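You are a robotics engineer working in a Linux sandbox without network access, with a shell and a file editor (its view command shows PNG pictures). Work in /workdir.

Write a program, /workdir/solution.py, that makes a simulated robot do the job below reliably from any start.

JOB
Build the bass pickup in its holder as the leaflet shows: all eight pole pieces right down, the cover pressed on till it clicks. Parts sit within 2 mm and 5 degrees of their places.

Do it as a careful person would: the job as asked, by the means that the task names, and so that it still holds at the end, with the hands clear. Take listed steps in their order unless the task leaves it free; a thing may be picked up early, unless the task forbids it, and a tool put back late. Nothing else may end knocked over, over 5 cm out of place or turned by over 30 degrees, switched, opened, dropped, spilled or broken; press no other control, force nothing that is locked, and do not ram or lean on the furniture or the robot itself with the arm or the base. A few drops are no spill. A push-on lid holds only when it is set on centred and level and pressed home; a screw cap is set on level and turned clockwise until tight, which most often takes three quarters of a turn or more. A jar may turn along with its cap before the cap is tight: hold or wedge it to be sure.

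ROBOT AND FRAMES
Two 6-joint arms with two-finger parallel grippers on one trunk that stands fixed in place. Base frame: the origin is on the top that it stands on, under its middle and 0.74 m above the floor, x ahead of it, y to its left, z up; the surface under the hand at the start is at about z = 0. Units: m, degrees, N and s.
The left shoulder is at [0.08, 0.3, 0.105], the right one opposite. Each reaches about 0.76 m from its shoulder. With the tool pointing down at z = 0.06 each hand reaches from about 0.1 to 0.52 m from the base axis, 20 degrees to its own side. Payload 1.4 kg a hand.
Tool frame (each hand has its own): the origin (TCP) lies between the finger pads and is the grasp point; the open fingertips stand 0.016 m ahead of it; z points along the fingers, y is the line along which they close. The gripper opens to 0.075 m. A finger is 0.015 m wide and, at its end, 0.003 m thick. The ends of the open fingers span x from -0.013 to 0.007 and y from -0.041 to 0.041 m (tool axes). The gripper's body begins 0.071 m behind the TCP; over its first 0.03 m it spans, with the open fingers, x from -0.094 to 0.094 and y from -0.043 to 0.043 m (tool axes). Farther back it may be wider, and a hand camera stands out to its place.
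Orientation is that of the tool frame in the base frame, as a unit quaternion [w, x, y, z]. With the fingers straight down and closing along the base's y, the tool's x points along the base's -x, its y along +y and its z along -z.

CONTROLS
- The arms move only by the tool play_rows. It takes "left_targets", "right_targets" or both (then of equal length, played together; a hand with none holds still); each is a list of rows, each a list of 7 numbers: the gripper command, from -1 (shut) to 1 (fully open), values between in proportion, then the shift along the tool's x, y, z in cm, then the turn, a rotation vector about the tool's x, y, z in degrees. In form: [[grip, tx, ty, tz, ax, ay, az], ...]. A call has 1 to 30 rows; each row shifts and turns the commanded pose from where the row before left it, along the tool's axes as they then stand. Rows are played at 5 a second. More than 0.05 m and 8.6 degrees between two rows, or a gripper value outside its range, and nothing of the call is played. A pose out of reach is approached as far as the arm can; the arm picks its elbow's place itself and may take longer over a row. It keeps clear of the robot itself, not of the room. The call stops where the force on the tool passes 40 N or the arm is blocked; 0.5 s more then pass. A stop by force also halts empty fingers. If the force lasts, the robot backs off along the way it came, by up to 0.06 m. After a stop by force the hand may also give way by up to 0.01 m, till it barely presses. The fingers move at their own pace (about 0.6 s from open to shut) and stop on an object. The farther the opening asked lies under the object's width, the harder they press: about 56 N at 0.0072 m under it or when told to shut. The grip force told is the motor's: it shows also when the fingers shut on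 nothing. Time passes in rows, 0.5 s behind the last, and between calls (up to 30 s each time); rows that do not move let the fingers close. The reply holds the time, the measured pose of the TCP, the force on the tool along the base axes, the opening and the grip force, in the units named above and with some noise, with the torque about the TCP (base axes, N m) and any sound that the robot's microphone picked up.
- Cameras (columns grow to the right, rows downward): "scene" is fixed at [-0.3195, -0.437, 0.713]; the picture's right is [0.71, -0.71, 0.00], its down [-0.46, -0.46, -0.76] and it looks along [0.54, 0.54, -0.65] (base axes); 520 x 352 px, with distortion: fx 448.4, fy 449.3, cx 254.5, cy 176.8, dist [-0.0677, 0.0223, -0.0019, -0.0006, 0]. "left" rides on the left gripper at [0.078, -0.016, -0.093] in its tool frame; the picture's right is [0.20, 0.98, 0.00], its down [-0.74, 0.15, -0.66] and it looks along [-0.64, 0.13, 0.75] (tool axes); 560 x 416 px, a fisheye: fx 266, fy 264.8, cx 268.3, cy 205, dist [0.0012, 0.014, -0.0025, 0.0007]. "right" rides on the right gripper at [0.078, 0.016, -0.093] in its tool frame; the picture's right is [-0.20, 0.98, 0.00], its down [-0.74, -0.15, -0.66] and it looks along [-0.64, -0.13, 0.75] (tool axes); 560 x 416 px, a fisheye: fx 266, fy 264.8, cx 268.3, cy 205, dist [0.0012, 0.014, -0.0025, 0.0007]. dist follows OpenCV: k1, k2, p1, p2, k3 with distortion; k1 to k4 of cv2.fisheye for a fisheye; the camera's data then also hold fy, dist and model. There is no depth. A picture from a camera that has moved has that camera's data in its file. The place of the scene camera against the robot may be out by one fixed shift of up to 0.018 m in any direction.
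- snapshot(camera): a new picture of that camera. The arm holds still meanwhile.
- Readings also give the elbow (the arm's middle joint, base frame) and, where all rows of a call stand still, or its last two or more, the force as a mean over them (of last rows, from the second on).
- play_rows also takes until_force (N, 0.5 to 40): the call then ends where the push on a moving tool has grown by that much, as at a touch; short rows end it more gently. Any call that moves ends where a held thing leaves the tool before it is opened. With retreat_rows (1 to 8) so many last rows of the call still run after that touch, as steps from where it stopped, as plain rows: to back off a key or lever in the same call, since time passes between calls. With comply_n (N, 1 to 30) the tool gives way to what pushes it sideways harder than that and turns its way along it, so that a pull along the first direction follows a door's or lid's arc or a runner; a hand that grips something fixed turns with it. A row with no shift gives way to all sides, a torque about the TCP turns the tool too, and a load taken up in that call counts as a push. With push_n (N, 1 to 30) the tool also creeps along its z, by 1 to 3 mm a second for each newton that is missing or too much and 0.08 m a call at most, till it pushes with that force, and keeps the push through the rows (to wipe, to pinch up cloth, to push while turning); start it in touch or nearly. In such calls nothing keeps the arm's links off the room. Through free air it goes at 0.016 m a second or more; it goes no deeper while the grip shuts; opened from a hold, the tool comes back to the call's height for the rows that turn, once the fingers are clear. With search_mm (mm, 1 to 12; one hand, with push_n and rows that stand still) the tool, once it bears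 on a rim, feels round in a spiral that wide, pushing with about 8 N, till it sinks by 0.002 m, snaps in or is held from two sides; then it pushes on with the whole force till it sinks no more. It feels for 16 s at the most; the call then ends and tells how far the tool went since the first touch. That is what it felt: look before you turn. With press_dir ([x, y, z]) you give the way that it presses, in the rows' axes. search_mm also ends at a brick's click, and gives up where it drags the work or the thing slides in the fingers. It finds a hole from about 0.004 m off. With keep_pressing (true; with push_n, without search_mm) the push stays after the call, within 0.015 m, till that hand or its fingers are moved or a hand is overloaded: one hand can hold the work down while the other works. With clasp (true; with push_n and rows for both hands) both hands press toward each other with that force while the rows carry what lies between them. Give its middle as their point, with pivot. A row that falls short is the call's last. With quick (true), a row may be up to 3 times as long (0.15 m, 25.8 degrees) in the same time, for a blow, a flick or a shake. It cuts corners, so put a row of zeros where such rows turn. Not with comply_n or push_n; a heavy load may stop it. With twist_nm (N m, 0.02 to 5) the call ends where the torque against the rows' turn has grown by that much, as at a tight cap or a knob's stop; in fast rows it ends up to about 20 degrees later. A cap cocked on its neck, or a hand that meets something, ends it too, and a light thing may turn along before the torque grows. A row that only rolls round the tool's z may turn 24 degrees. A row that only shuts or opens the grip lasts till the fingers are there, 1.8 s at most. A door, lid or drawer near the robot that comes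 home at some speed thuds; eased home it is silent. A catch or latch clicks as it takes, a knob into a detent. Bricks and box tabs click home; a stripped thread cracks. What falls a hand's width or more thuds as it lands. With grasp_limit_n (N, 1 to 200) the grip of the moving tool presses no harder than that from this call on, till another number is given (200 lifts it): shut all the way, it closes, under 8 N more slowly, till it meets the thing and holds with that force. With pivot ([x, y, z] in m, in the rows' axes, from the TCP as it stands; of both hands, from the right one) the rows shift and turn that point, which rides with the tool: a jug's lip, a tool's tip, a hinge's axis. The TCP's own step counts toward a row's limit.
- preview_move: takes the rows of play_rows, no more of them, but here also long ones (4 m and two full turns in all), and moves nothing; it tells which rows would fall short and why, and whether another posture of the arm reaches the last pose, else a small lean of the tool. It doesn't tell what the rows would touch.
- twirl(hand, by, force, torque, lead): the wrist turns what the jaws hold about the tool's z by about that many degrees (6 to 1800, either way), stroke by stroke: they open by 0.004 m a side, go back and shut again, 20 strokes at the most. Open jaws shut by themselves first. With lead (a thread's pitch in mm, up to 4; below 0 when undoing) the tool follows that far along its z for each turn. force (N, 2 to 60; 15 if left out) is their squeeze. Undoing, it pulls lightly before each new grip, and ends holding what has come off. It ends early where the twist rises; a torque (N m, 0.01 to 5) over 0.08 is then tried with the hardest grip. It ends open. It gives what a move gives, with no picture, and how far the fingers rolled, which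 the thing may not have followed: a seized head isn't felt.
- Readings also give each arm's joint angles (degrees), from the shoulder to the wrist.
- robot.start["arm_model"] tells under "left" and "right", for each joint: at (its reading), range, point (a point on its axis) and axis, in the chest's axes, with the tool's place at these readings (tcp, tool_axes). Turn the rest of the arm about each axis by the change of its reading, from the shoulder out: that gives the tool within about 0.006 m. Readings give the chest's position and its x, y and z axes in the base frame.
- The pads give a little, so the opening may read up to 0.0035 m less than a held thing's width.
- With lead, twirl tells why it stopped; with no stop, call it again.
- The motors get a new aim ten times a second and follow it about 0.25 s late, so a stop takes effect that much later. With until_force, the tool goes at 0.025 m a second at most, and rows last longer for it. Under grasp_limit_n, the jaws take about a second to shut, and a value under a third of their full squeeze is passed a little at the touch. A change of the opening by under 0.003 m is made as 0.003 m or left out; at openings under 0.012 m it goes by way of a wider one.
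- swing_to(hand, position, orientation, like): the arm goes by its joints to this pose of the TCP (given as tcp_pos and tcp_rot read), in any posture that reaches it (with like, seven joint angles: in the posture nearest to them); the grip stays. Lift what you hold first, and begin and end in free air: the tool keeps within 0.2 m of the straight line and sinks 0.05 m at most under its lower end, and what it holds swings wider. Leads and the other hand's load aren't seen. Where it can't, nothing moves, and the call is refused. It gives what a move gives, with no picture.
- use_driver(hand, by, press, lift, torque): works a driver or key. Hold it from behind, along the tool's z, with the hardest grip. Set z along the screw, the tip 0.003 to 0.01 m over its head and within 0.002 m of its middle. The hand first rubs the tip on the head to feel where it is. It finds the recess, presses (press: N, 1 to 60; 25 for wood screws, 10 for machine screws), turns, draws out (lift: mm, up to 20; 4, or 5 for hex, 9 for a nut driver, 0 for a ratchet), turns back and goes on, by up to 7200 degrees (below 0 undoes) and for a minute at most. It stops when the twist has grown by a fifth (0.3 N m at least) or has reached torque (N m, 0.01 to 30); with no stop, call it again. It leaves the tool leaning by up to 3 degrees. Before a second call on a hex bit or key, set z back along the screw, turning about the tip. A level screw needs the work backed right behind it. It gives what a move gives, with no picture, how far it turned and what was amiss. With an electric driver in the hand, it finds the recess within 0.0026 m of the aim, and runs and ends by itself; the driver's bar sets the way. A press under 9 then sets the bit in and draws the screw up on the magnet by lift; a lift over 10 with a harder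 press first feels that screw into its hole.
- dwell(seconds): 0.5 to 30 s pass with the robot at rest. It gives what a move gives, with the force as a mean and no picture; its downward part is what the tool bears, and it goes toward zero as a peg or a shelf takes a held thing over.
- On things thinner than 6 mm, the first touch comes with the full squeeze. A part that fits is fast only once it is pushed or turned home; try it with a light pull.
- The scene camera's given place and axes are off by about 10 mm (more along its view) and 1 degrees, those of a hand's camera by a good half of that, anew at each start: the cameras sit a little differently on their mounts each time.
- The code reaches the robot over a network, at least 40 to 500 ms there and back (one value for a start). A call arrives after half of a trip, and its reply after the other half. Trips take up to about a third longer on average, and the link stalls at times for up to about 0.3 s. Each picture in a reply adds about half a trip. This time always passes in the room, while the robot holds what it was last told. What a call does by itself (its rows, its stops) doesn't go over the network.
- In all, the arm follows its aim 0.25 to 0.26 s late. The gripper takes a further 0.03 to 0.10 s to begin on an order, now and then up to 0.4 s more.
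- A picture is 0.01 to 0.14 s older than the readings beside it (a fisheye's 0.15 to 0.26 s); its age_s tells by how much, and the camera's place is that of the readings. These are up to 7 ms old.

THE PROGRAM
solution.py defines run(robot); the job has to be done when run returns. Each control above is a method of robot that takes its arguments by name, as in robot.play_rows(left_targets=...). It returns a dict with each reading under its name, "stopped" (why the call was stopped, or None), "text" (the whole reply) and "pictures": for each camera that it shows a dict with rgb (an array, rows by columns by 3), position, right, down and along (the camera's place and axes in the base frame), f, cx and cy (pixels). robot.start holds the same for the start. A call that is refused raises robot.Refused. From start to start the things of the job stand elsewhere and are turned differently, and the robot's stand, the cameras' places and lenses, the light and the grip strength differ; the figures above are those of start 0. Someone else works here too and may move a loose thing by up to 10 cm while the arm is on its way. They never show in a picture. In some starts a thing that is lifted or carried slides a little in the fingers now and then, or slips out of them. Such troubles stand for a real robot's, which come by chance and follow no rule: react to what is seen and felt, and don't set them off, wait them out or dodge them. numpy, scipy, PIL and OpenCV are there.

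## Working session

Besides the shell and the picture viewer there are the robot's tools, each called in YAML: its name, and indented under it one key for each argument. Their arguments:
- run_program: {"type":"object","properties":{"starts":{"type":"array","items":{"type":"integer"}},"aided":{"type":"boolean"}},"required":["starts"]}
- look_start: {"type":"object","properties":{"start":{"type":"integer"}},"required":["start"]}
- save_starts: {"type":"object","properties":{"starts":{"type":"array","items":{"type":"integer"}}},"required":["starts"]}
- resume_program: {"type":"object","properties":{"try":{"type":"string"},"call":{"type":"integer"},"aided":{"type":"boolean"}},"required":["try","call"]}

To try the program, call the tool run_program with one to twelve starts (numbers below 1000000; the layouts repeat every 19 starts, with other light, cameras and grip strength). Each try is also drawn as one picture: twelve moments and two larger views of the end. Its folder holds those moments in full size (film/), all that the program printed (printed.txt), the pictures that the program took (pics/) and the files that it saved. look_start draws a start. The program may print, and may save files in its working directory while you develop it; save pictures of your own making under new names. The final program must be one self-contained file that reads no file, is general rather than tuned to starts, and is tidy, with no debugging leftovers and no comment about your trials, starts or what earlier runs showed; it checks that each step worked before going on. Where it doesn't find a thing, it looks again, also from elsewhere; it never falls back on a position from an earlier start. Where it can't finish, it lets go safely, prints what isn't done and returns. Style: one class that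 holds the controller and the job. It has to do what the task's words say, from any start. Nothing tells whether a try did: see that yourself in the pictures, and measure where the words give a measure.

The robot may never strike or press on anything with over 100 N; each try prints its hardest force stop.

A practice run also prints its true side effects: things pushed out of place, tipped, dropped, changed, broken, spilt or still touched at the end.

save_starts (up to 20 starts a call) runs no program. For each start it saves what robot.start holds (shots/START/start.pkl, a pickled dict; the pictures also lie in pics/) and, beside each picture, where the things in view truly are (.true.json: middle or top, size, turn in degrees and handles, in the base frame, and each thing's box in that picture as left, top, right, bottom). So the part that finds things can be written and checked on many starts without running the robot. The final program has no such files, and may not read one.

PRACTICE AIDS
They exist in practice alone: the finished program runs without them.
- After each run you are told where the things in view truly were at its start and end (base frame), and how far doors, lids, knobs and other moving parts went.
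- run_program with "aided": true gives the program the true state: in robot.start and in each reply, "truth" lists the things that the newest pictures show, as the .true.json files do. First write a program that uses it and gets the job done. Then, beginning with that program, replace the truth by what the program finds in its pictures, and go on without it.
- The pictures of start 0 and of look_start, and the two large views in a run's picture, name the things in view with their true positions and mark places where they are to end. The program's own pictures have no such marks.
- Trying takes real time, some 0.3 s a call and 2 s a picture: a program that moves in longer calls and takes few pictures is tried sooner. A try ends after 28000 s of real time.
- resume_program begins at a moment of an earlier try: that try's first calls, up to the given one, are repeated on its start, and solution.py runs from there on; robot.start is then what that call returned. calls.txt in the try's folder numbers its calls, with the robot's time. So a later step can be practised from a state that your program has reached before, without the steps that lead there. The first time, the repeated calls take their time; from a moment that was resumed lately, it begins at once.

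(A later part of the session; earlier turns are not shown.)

```bash
cd /workdir; ls; ls runs; wc -l src/*.py dev/*.py; cat src/a_head.py
```

```text
dev
pics
runs
shots
solution.py
src
start0
tmp
002_start1
003_start1
004_start1
005_start1
006_start1
007_start0
007_start1
007_start2
007_start3
007_start4
007_start5
007_start6
007_start7
007_start8
007_start9
008_start10
008_start11
008_start12
008_start13
008_start14
008_start15
008_start16
008_start17
008_start18
009_start1
010_start1
011_start1
012_start1
013_start1
014_start1
015_start1
   475 src/a_head.py
   434 src/b_see.py
   271 src/c_move.py
   287 src/d_job.py
    18 dev/base0.py
    64 dev/base1.py
    11 dev/build.py
    44 dev/ctl1.py
    63 dev/hooks.py
    15 dev/land.py
    13 dev/mont.py
    57 dev/off.py
     9 dev/show.py
    21 dev/util.py
    26 dev/vis0.py
   120 dev/vis1.py
  1928 total
"""Builds the bass pickup in its holder: baseplate, two coils, eight pole pieces, cover.

The arms are soft and their readings are off, so everything is steered by the hand cameras.
One Kalman filter holds the arms' errors, the cameras' mounts and the pose of every thing; it
is fed by fitting each thing's edges to the pictures.  Lengths are in metres and angles in
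radians unless they are written with MM or DEG.  A thing's frame lies in the middle of its
foot, with x along its long side.
"""
from itertools import combinations
from types import SimpleNamespace as Record

import cv2
import numpy as np
from scipy.ndimage import gaussian_filter1d
from scipy.spatial.transform import Rotation

MM, DEG = 0.001, np.pi / 180
QUADRANTS = np.array([(1, 1), (-1, 1), (1, -1), (-1, -1)])


# ---------------------------------------------------------------- rigid motions

def turn(axis, angle):
    """Rotation matrix about the x (0), y (1) or z (2) axis."""
    i, j = (axis + 1) % 3, (axis + 2) % 3
    matrix = np.eye(3)
    matrix[i, i] = matrix[j, j] = np.cos(angle)
    matrix[j, i] = np.sin(angle)
    matrix[i, j] = -matrix[j, i]
    return matrix


def frame(position=(0, 0, 0), axes=np.eye(3)):
    pose = np.eye(4)
    pose[:3, :3], pose[:3, 3] = axes, position
    return pose


def level(x, y, z, yaw):
    return frame((x, y, z), turn(2, yaw))


def inverse(pose):
    return frame(-pose[:3, :3].T @ pose[:3, 3], pose[:3, :3].T)


def moved(pose, points):
    return points @ pose[:3, :3].T + pose[:3, 3]


def from_twist(twist):
    return frame(twist[:3], cv2.Rodrigues(np.array(twist[3:], float))[0])


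def to_twist(pose):
    return np.r_[pose[:3, 3], Rotation.from_matrix(pose[:3, :3]).as_rotvec()]


def yaw_of(pose):
    return np.arctan2(pose[1, 0], pose[0, 0])


def raised(pose, height):
    return frame((0, 0, height)) @ pose


def spread(shift, angle):
    """Standard deviations of a twist, given in millimetres and degrees."""
    return np.r_[np.ones(3) * shift * MM, np.ones(3) * angle * DEG]


# ---------------------------------------------------------------- the arms

DOWN = np.diag([-1.0, 1.0, -1.0])
UPPER_ARM, FOREARM, WRIST = 0.264, np.array([0.245, 0, 0.06]), 0.074
HAND = np.array([0.044, 0, 0.1663])
JOINT_LOW = np.array([-148, -88, -88, -178, -88, -118]) * DEG
JOINT_HIGH = np.array([148, 118, 85, -2, 88, 118]) * DEG
FRICTION = np.array([[0.5, 1.12, 0.95, 1.25, 0.9, 0.78],        # how far a joint trails its command, forward
                     [0.5, 1.55, 1.2, 1.25, 0.9, 0.78]]) * DEG   # and backward
HOLD = np.array([0.3, 0.2, 0.2, 0.4, 0.4, 0.4]) * DEG            # a lead that takes up the play and moves nothing
SCATTER = np.array([0.09, 0.15, 0.2, 0.12, 0.1, 0.1]) * DEG      # how finely a joint can be set
BACKLASH = np.array([0.21, 0.05, 0.03, 0.15, 0.11, 0.11]) * DEG
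STIFFNESS = np.array([80.0, 80.0, 80.0, 10.0, 10.0, 10.0])       # N m per radian
SHOULDER = np.eye(6)[1]
RUN_UP = 0.65 * DEG
ROW_UNITS = spread(10, 1)
FULL_OPENING, TRAVEL_HEIGHT, HOVER = 0.075, 0.095, 0.0055

# An arm's part of the filter's state: errors of its joints, of its stand, its hand and its camera.
OFFSET, PLAY, SAG, DRIFT, FOOT, PALM, MOUNT = (np.arange(6) + 6 * k for k in range(7))
DRIFT_SIZE = np.array([0.05, 0.05, 0.05, 0.07, 0.07, 0.06]) * DEG
ARM_MEAN = np.r_[np.zeros(6), BACKLASH, np.array([0, -0.1, -0.42, -0.3, -0.3, 0]) * DEG, np.zeros(6),
                 spread(0, (0, -1, 0)), spread((-1.6, 0, -1), 0), np.zeros(6)]
ARM_SPREAD = np.r_[np.array([0.4, 0.3, 0.3, 2.2, 1.5, 2.2]) * DEG, np.full(6, 0.05 * DEG),
                   np.array([0, 0.04, 0.1, 0.3, 0.5, 0]) * DEG, DRIFT_SIZE,
                   spread(40, (0.2, 0.25, 0.1)), spread((0.6, 0.6, 1.0), 0.2), spread((5, 4, 6), 0.5)]


def forward(base, joints):
    axes = turn(2, joints[0])
    position = base + axes[:, 0] * 0.02
    for angle, link in zip(joints[1:4], ((0, 0, UPPER_ARM), FOREARM, (0, 0, -WRIST))):
        axes = axes @ turn(1, angle)
        position = position + axes @ link
    axes = axes @ turn(0, joints[4]) @ turn(2, joints[5]) @ DOWN
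    return frame(position + axes @ HAND, axes)


def backward(base, pose):
    """Joint angles for a tool pose; None if it is out of reach."""
    wrist = pose[:3, 3] - pose[:3, :3] @ HAND - base
    swing = np.arctan2(wrist[1], wrist[0])
    axes = turn(2, -swing) @ pose[:3, :3] @ DOWN
    pitch = np.arctan2(axes[0, 2], axes[2, 2])
    out = np.hypot(wrist[0], wrist[1]) - 0.02 + WRIST * np.sin(pitch)
    up = wrist[2] + WRIST * np.cos(pitch)
    fore = np.linalg.norm(FOREARM)
    cosine = (out ** 2 + up ** 2 - UPPER_ARM ** 2 - fore ** 2) / (2 * UPPER_ARM * fore)
    if abs(cosine) > 1:
        return None
    bend = np.arccos(cosine)
    shoulder = np.arctan2(out, up) - np.arctan2(fore * np.sin(bend), UPPER_ARM + fore * cosine)
    elbow = bend - np.arctan2(FOREARM[0], FOREARM[2])
    return np.array([swing, shoulder, elbow, pitch - shoulder - elbow,
                     -np.arcsin(axes[1, 2]), np.arctan2(axes[1, 0], axes[1, 1])])


def jacobian(base, joints):
    """Shift and turn of the tool, in base axes, per radian of each joint."""
    pose = forward(base, joints)
    columns = []
    for step in np.eye(6) * 1e-6:
        other = forward(base, joints + step)
        spin = other[:3, :3] @ pose[:3, :3].T
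        columns.append(np.r_[other[:3, 3] - pose[:3, 3], spin[2, 1], spin[0, 2], spin[1, 0]])
    return np.array(columns).T * 1e6


def gravity_load(base, joints):
    """Rough measure of the weight that each joint bears."""
    motion = jacobian(base, joints)
    hand = forward(base, joints)[:3, :3] @ (-0.044, 0, -0.13)
    load = motion[2] + np.cross(hand, (0, 0, 1)) @ motion[3:]
    load[1] -= 0.2 * np.sin(joints[1])
    return 10 * load


def joint_margin(joints):
    return -np.pi if joints is None else min((joints - JOINT_LOW).min(), (JOINT_HIGH - joints).min())


def hand_pose(position, yaw=0.0, lean=0.0):
    """Tool pointing down, facing along yaw, its fingers leaning forward by lean."""
    return frame(position, turn(2, yaw) @ turn(1, -lean) @ DOWN)


# ---------------------------------------------------------------- edge models
# A model is a table of edge samples.  Each has a point, a tangent, an outward direction, the
# side from which it is seen (1 from outside, -1 from inside, 0 always) and colour weights
# under which the inside is the brighter (all zero: any change of colour will do), and a weight.

POINT, TANGENT, OUTWARD, SIDE, COLOUR, WEIGHT = slice(0, 3), slice(3, 6), slice(6, 9), 9, slice(10, 13), 13
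WARM, BRIGHT, ANY = np.array([1.0, 0, -1.0]), np.array([0.4, 0.45, 0.15]), np.zeros(3)
YELLOW, CREAM = np.array([0.5, 0.5, -1.0]), np.array([0.55, 0.45, 0])
DARK, BROWN, LIT = np.array([-0.1, -0.3, -0.6]), np.array([0.3, 0, -1.0]), np.array([0.2, 0.2, 0.8])


def samples(points, tangents, outward, side, colour):
    table = np.ones((len(points), 14))
    table[:, POINT], table[:, TANGENT], table[:, OUTWARD] = np.array(points) * MM, tangents, outward
    table[:, SIDE], table[:, COLOUR] = side, colour
    return table


def flat_edges(points, outward, z, side, colour):
    """Level edges, given for one quadrant and mirrored into all four."""
    points = (QUADRANTS[:, None] * points).reshape(-1, 2)
    outward = (QUADRANTS[:, None] * outward).reshape(-1, 2)
    outward = np.c_[outward, np.zeros(len(points))]
    return samples(np.c_[points, np.full(len(points), z)], np.cross((0, 0, 1), outward), outward, side, colour)


def straight(start, end, z, count, side, colour):
    along = np.subtract(end, start) / np.linalg.norm(np.subtract(end, start))
    points = np.linspace(start + 1.2 * along, end - 1.2 * along, count)
    return flat_edges(points, np.tile((along[1], -along[0]), (count, 1)), z, side, colour)


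def arc(centre, radius, z, count, side, colour, sweep=360):
    angles = (np.arange(count) + 0.5) * sweep * DEG / count
    outward = np.c_[np.cos(angles), np.sin(angles)]
    return flat_edges(centre + radius * outward, outward, z, side, colour)


def outline(a, b, radius, z, side, colour):
    """A rounded rectangle of half sizes a and b."""
    parts = [straight((a - radius, b), (0, b), z, round((a - radius) / 3.5), side, colour)]
    if b - radius > 4:
        parts.append(straight((a, 0), (a, b - radius), z, round((b - radius) / 3), side, colour))
    if radius:
        parts.append(arc((a - radius, b - radius), radius, z, round(radius / 1.7), side, colour, 90))
    return np.vstack(parts)


def doubtful(edges):
    edges[:, WEIGHT] = 0.05
    return edges


def board_edges(a, b, height):
    return np.vstack([outline(a, b, 0, height, -1, WARM), outline(a, b, 0, height, 1, LIT), outline(a, b, 0, 0, 1, BROWN)])


def nest_edges(z_notch, z_rim, side):
    return np.vstack([straight((27.9, 21), (0, 21), z_notch, 8, side, -WARM),
                      straight((27.9, 27.9), (27.9, 21), z_notch, 3, side, -WARM),
                      straight((53.55, 30.9), (27.9, 30.9), z_rim, 8, side, -WARM),
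                      straight((53.55, 0), (53.55, 30.9), z_rim, 10, side, -WARM)])


def post_edges(eye, x, y, radius, heights, colour):
    """The two flanks of an upright round post, as they are seen from eye."""
    flank = np.cross((0, 0, 1), eye / MM - (x, y, 0))
    flank /= np.linalg.norm(flank) + 1e-12
    return np.vstack([samples([(x, y, z) + radius * outward for z in heights], (0, 0, 1), outward, 0, colour)
                      for outward in (flank, -flank)])


FINGER_OUTER = np.array([(7, 2.95, 16), (7.2, 7.7, -11.5), (7.4, 22.8, -48)])
FINGER_INNER = np.array([(7, 0, 16), (-4.5, 0, 16), (-20.4, 0.13, -2.4), (-40.3, 1.7, -23.7), (-56.6, 2.75, -41.8)])


def finger_edges(opening):
    """Outline of both fingers in the tool frame; the inner edges show only when they are wide apart."""
    runs = [(*FINGER_OUTER[:2], 8, (0, 1, 0)), (*FINGER_OUTER[1:], 12, (0, 1, 0)),
            (FINGER_INNER[0], FINGER_OUTER[0], 1, (0, 0, 1))]
    if opening > 0.045:
        runs += [(*FINGER_INNER[k:k + 2], count, (0, -1, 0)) for k, count in enumerate((2, 6, 6, 5))]
    table = []
    for start, end, count, outward in runs:
        share = (np.arange(count) + 1) / (count + 1)
        points = start + np.outer(share, end - start) + (0, opening / 2 / MM, 0)
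        for mirror in np.array([(1, 1, 1), (1, -1, 1)]):
            table.append(samples(points * mirror, (end - start) * mirror / np.linalg.norm(end - start),
                                 outward * mirror, 0, DARK))
    return np.vstack(table)


def box(a, b, z0, z1, x0=None):
    return np.array([(-a if x0 is None else x0, -b, z0), (a, b, z1)]) * MM


def kind(count, size, rests, edges, colour, boxes=(), posts=()):
    """count: how many there are; size: half length, half width, height; rests: heights it is found at."""
    return Record(count=count, size=np.array(size) * MM, rests=np.array(rests) * MM, colour=colour,
                  edges=np.vstack(edges), boxes=list(boxes), posts=posts)


KINDS = {
    "holder": kind(1, (84.3, 49.5, 12), [0], [
        board_edges(84.3, 49.5, 12),
        nest_edges(12, 12, 1), nest_edges(21.9, 25.35, -1), arc((72.7, 37.9), 4.15, 12.3, 10, 0, -WARM)], "wood",
        [box(53.55, 21, 12, 21.9), box(53.55, 30.9, 12, 24.4, 27.9), box(-27.9, 30.9, 12, 24.4, -53.55)]),
    "block": kind(1, (72.5, 39.8, 11), [0], [
        board_edges(72.5, 39.8, 11),
        *[arc((x, 22), 5.4, 11, 8, 0, (-1, 0, 0.5)) for x in (18, 54)]], "wood"),
    "coil": kind(2, (44.85, 11.05, 14), [0], [
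        outline(44.85, 11.05, 9.15, 14, -1, CREAM), outline(44.85, 11.05, 9.15, 13.5, 1, CREAM),
        *[arc((x, 0), 4.92, 14, 8, 0, -BRIGHT, 180) for x in (9.5, 28.5)],
        arc((40.45, 0), 1.7, 14, 3, 0, -BRIGHT, 180)], "cream"),
    "cover": kind(1, (48.6, 26.65, 18), [0], [
        outline(48.2, 26.25, 4.9, 18, -1, DARK), outline(48.6, 26.65, 5.3, 0, 1, DARK),
        *[arc((x, 12), 5.37, 18.1, 10, 0, ANY) for x in (9.5, 28.5)]], "black"),
    "plate": kind(1, (48.85, 26.55, 2.6), [18, 0], [
        outline(48.85, 26.55, 4.9, 2.6, -1, YELLOW), *[doubtful(outline(48.85, 26.55, 4.9, z, 1, YELLOW)) for z in (0, 2.6)]], "brass",
        posts=[(x, y, 1.3, (3.5, 5, 6.5, 8), -BRIGHT) for x, y in QUADRANTS * (40.45, 12)]),
    "pole": kind(8, (4.75, 4.75, 21), [0], [arc((0, 0), 4.7, 20.4, 4, 0, ANY, 90), arc((0, 0), 4.7, 0.9, 3, 1, ANY, 90)], "steel",
                 posts=[(0, 0, 4.75, np.linspace(1.5, 19.5, 9), ANY)]),
}
BLOCK_HOLES = np.array([(x, y, 4) for x in (-54, -18, 18, 54) for y in (-22, 22)]) * MM
POLE_RANGE = 0.3      # beyond this a pole is too small to be told
LEAFLET_LENGTH, LEAFLET_HEIGHT, LEAFLET_LEAN = 0.42, 0.27, 20 * DEG


# ---------------------------------------------------------------- gripping and keeping clear

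def handling(grip_line, entry, caught, depth, turns, miss, tilt, yaw):
    """grip_line: height of the fingertips over the part's foot; entry: height over its seat at which it first
    touches; caught: how far it is in, from there, when it cannot miss any more; depth: how far the hand leads it
    in; turns: in how many ways it fits; then the misses that will do."""
    return Record(grip_line=grip_line * MM, entry=entry * MM, caught=caught * MM, depth=depth * MM,
                  turns=np.arange(turns) * 2 * np.pi / turns, tolerance=spread(miss, (tilt, tilt, yaw)))


HANDLING = {"plate": handling(-4, 3.5, 2.3, 3.5, 2, 0.6, 1.2, 0.7), "coil": handling(9.5, 7.4, 1.8, 3, 2, 0.45, 1.2, 0.55),
            "pole": handling(12.5, 14, 3, 11, 24, 0.5, 1.5, 25), "cover": handling(8, 14.1, 5, 11, 2, 0.6, 1.2, 0.7)}
LEANS = np.array([5, 10, 0, 15, -5, 20, -10, 25, -16, 30, 35]) * DEG
PINCH = np.array([0, 0, 0.012])      # the point between the pads that a part is held at
NEST_FLOOR, ROW, PITCH = 0.0219, 0.012, 0.019
MAST = np.array([(0.065, 0.075, 0.105, 0.115), (0.05, 0.035, 0.035, 0.02)])      # heights and radii
REST_SIZE = np.array([0.06, 0.02, 0.018])

# Views of the left hand, mirrored for the right one: x, y, z, yaw and lean in degrees, and perhaps an opening.
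SURVEY = [(0.33, 0.29, 0.12, 0, 0, 0.075), (0.24, 0.25, 0.14, -90, 0, 0.04), (0.17, 0.10, 0.12, -100, 0), (0.32, 0.06, 0.12, -45, 10)]
MORE_VIEWS = [(0.38, 0.17, 0.11, -20, 10), (0.38, 0.38, 0.11, 30, 10), (0.24, 0.43, 0.12, 60, 0), (0.26, 0.16, 0.11, 10, 0),
              (0.25, 0.02, 0.11, -110, 5), (0.35, 0.22, 0.11, -110, 0)]


def grip_pose(line, lean):
    """The tool's pose in the frame of a part, with its fingertips at the height line."""
    tips = 0.004 * np.cos(lean) + max(0.007 * np.sin(lean), -0.0045 * np.sin(lean))
    return hand_pose((0, 0, line + tips), 0, lean) @ frame(-PINCH)


def hand_points(opening):
    """Points on the fingers, the gripper's body, its camera and the wrist, in the tool frame."""
    points = [(x, y, z) for x in np.linspace(-94, 94, 9) for y in (-45, -20, 0, 20, 45) for z in (-69, -105)]
    points += [(45 * np.cos(a) - 44, 45 * np.sin(a), z) for a in np.arange(8) * 45 * DEG for z in (-150, -200, -250)]
    for z in (16, 12, 8, 3, -3, -10, -18, -28, -40, -55):
        far = np.interp(-z, -FINGER_INNER[1:, 2], FINGER_INNER[1:, 0])
        thick = np.interp(-z, -FINGER_OUTER[:, 2], FINGER_OUTER[:, 1])
        points += [(x, side * (opening / 2 / MM + y), z) for x in np.linspace(far, 7, 3 + round(-far / 7))
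                   for y in (0, thick) for side in (1, -1)]
    return np.array(points) * MM


def body_points(name):
    a, b, height = KINDS[name].size
    return np.array([(x, y, z) for x in np.linspace(-a, a, 2 + round(a / 0.006))
                     for y in np.linspace(-b, b, 2 + round(b / 0.006)) for z in (0, height)])


def box_distance(points, bounds):
    beyond = np.maximum(bounds[0] - points, points - bounds[1])
    return (np.linalg.norm(beyond.clip(0), axis=1) + beyond.max(1).clip(None, 0)).min()


# ---------------------------------------------------------------- pictures

def project(lens, points):
    """Pixels of points given in a fisheye camera's frame."""
    off_axis = np.hypot(points[..., 0], points[..., 1]) + 1e-12
    angle = np.arctan2(off_axis, points[..., 2])
    scale = angle * np.polyval([*lens["dist"][::-1], 1], angle * angle) / off_axis
    return np.stack([lens["f"] * scale * points[..., 0] + lens["cx"],
                     lens["fy"] * scale * points[..., 1] + lens["cy"]], -1)


def camera_pose(picture):
    left, _, right = np.linalg.svd(np.array([picture["right"], picture["down"], picture["along"]]).T)
    return frame(picture["position"], left @ right)


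def pick_pixels(image, pixels, mode=cv2.INTER_LINEAR):
    pixels = pixels.astype(np.float32)
    return cv2.remap(image, pixels[..., 0], pixels[..., 1], mode)


def hidden(points, eye, bounds, slack=0.0004):
    """Which points a box hides from the eye."""
    rays = eye - points + 1e-12
    near, far = (bounds[0] + slack - points) / rays, (bounds[1] - slack - points) / rays
    return np.maximum(np.minimum(near, far).max(1), 0) < np.minimum(np.maximum(near, far).min(1), 1)


def edge_pixels(lens, pose, edges):
    """Pixel, tangent and outward normal of each edge sample."""
    points = edges[:, POINT]
    pixels = project(lens, moved(pose, points))
    along = project(lens, moved(pose, points + 1e-4 * edges[:, TANGENT])) - pixels
    outward = project(lens, moved(pose, points + 1e-4 * edges[:, OUTWARD])) - pixels
    along /= np.linalg.norm(along, axis=1, keepdims=True) + 1e-12
    normals = along[:, ::-1] * (1, -1)
    return pixels, along, normals * np.where((normals * outward).sum(1) < 0, -1, 1)[:, None]


def edge_motion(lens, pose, points, normals):
    """Pixels that each sample moves along its normal per unit of a twist of its thing."""
    pixels = project(lens, moved(pose, points))
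    shift = np.stack([((project(lens, moved(pose, points + step)) - pixels) * normals).sum(1)
                      for step in np.eye(3) * 1e-6], 1) * 1e6
    return np.c_[shift, np.cross(points, shift)]


def find_edges(shot, pose, edges, reach):
    """The likeliest edge within reach pixels of each sample: its pixel, normal and strength."""
    pixels, along, normals = edge_pixels(shot.lens, pose, edges)
    steps = np.arange(-reach - 3, reach + 3.01, 0.5)
    scan = pixels[:, None] + steps[:, None] * normals[:, None]
    profile = sum(pick_pixels(shot.light, scan + k * along[:, None], cv2.INTER_CUBIC) for k in (-0.8, 0, 0.8)) / 3
    change = -2 * gaussian_filter1d(profile, 1.6, axis=1, order=1)
    weights = edges[:, None, COLOUR]
    slope = np.where(weights.any(2), (change * weights).sum(2), np.linalg.norm(change, axis=2) / np.sqrt(3))
    peaks = np.zeros(slope.shape, bool)
    peaks[:, 6:-6] = (slope[:, 6:-6] >= slope[:, 5:-7]) & (slope[:, 6:-6] > slope[:, 7:-5])
    merit = np.where(peaks, slope * np.exp(-0.5 * (steps / (1.1 * reach)) ** 2), 0)
    rows, best = np.arange(len(edges)), merit.argmax(1).clip(1)
    before, top, after = (slope[rows, best + k] for k in (-1, 0, 1))
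    offset = steps[best] + (0.25 * (before - after) / np.minimum(before - 2 * top + after, -1e-9)).clip(-0.5, 0.5)
    brightness = profile[rows, best].mean(1) + 1
    strength = np.where(merit[rows, best] > 0, top / (0.7 + 0.02 * brightness), 0)
    return pixels + offset[:, None] * normals, normals, strength, np.tanh(4 * change[rows, best].mean(1) / brightness)


def fit_edges(shot, pose, edges, prior):
    """Fits a model to a picture, starting from pose with the covariance prior.

    A seventh unknown lets the bright side of all edges swell.  Gives the pose in the camera's
    frame, the edges' information matrix and remaining pull there, and the share of the samples
    that found their edge."""
    points, weights = edges[:, POINT], edges[:, WEIGHT]
    motion = edge_motion(shot.lens, pose, points, edge_pixels(shot.lens, pose, edges)[2])
    doubt = np.sqrt(np.percentile(((motion @ prior) * motion).sum(1), 80))
    stiffness, guess = np.diag([0.0] * 6 + [0.25 ** -2]), np.zeros(7)
    stiffness[:6, :6] = np.linalg.inv(prior)
    for reach in [r for r in (12, 8, 5) if r < 4 * doubt] + [3, 2, 1.5]:
        current = pose @ from_twist(guess[:6])
        found, normals, strength, swell = find_edges(shot, current, edges, reach)
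        trust = ramp(strength, 0.75, 2.25)
        motion = np.c_[edge_motion(shot.lens, current, points, normals), swell]
        for scale in max(reach / 4, 0.4) * np.array([2.5, 1.5, 1, 1, 1]):
            pixels = project(shot.lens, moved(pose @ from_twist(guess[:6]), points))
            miss = ((found - pixels) * normals).sum(1) - swell * guess[6]
            weighted = motion.T * weights * trust / (scale ** 2 + miss ** 2) * min(1, 60 / weights.sum())
            information, pull = weighted @ motion, weighted @ miss
            step = np.linalg.solve(information + stiffness, pull - stiffness @ guess)
            guess = guess + step
    pull = pull - information @ step
    coupling = information[:6, 6] / (information[6, 6] + stiffness[6, 6])
    return Record(pose=pose @ from_twist(guess[:6]), information=information[:6, :6] - np.outer(coupling, information[6, :6]),
                  pull=pull[:6], found=(abs(miss) < 0.7) * trust, match=np.average((abs(miss) < 0.7) * trust, weights=weights), edges=edges,
                  swell=guess[6])


def ends_found(fit, length):
    """For each end of a long thing: 1 if its edge was found, -1 if it was not, 0 if it is out of view."""
    ends = [fit.found[sign * fit.edges[:, 0] > length - 0.003] for sign in (1, -1)]
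    return np.array([0 if len(end) < 4 else 1 if end.mean() > 0.3 else -1 for end in ends])


def ramp(values, start, end):
    return np.clip((values - start) / (end - start), 0, 1)


def colour_map(tint, colour):
    """How much each pixel looks like a material; tint is the log colour against the table's."""
    warmth, lightness = tint[..., 0] - tint[..., 2], tint.mean(-1)
    wood = ramp(warmth, 0.6, 0.95)
    cream = ramp(tint[..., 0], 0.25, 0.5) * ramp(warmth, 0.15, 0.35) * ramp(lightness, -0.05, 0.15)
    return {"wood": wood, "cream": cream, "brass": np.maximum(wood, cream),
            "black": ramp(lightness, -0.35, -0.7)}[colour]


def footprint_kernel(name, yaw, cell):
    """Template that answers to a thing's top in a map of its colour."""
    a, b, _ = KINDS[name].size
    grid = np.arange(-round((np.hypot(a, b) + 0.014) / cell), round((np.hypot(a, b) + 0.014) / cell) + 1) * cell
    along = abs(grid[:, None] * np.cos(yaw) + grid * np.sin(yaw))
    across = abs(grid * np.cos(yaw) - grid[:, None] * np.sin(yaw))
    outside = np.maximum(along - a, across - b)
    inside, around = outside < 0, (outside > 0.002) & (outside < 0.013)
    if name == "holder":
        nest = (along < 0.05) & (across < 0.022)
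        inside &= (along > 0.056) | (across > 0.033)
        return (inside / inside.sum() - 0.5 * around / around.sum() - 0.5 * nest / nest.sum()).astype(np.float32)
    return (inside / inside.sum() - around / around.sum()).astype(np.float32)


def disc_contrast(image, cell):
    """How far a pole's top stands out from nearly all that lies around it."""
    smooth = cv2.GaussianBlur(image, (0, 0), 0.0014 / cell)
    around = [np.roll(smooth, np.round(0.008 / cell * np.array([np.cos(a), np.sin(a)])).astype(int), (0, 1))
              for a in np.arange(12) * 30 * DEG]
    return smooth - np.sort(around, axis=0)[-3], np.median(around, axis=0)
```

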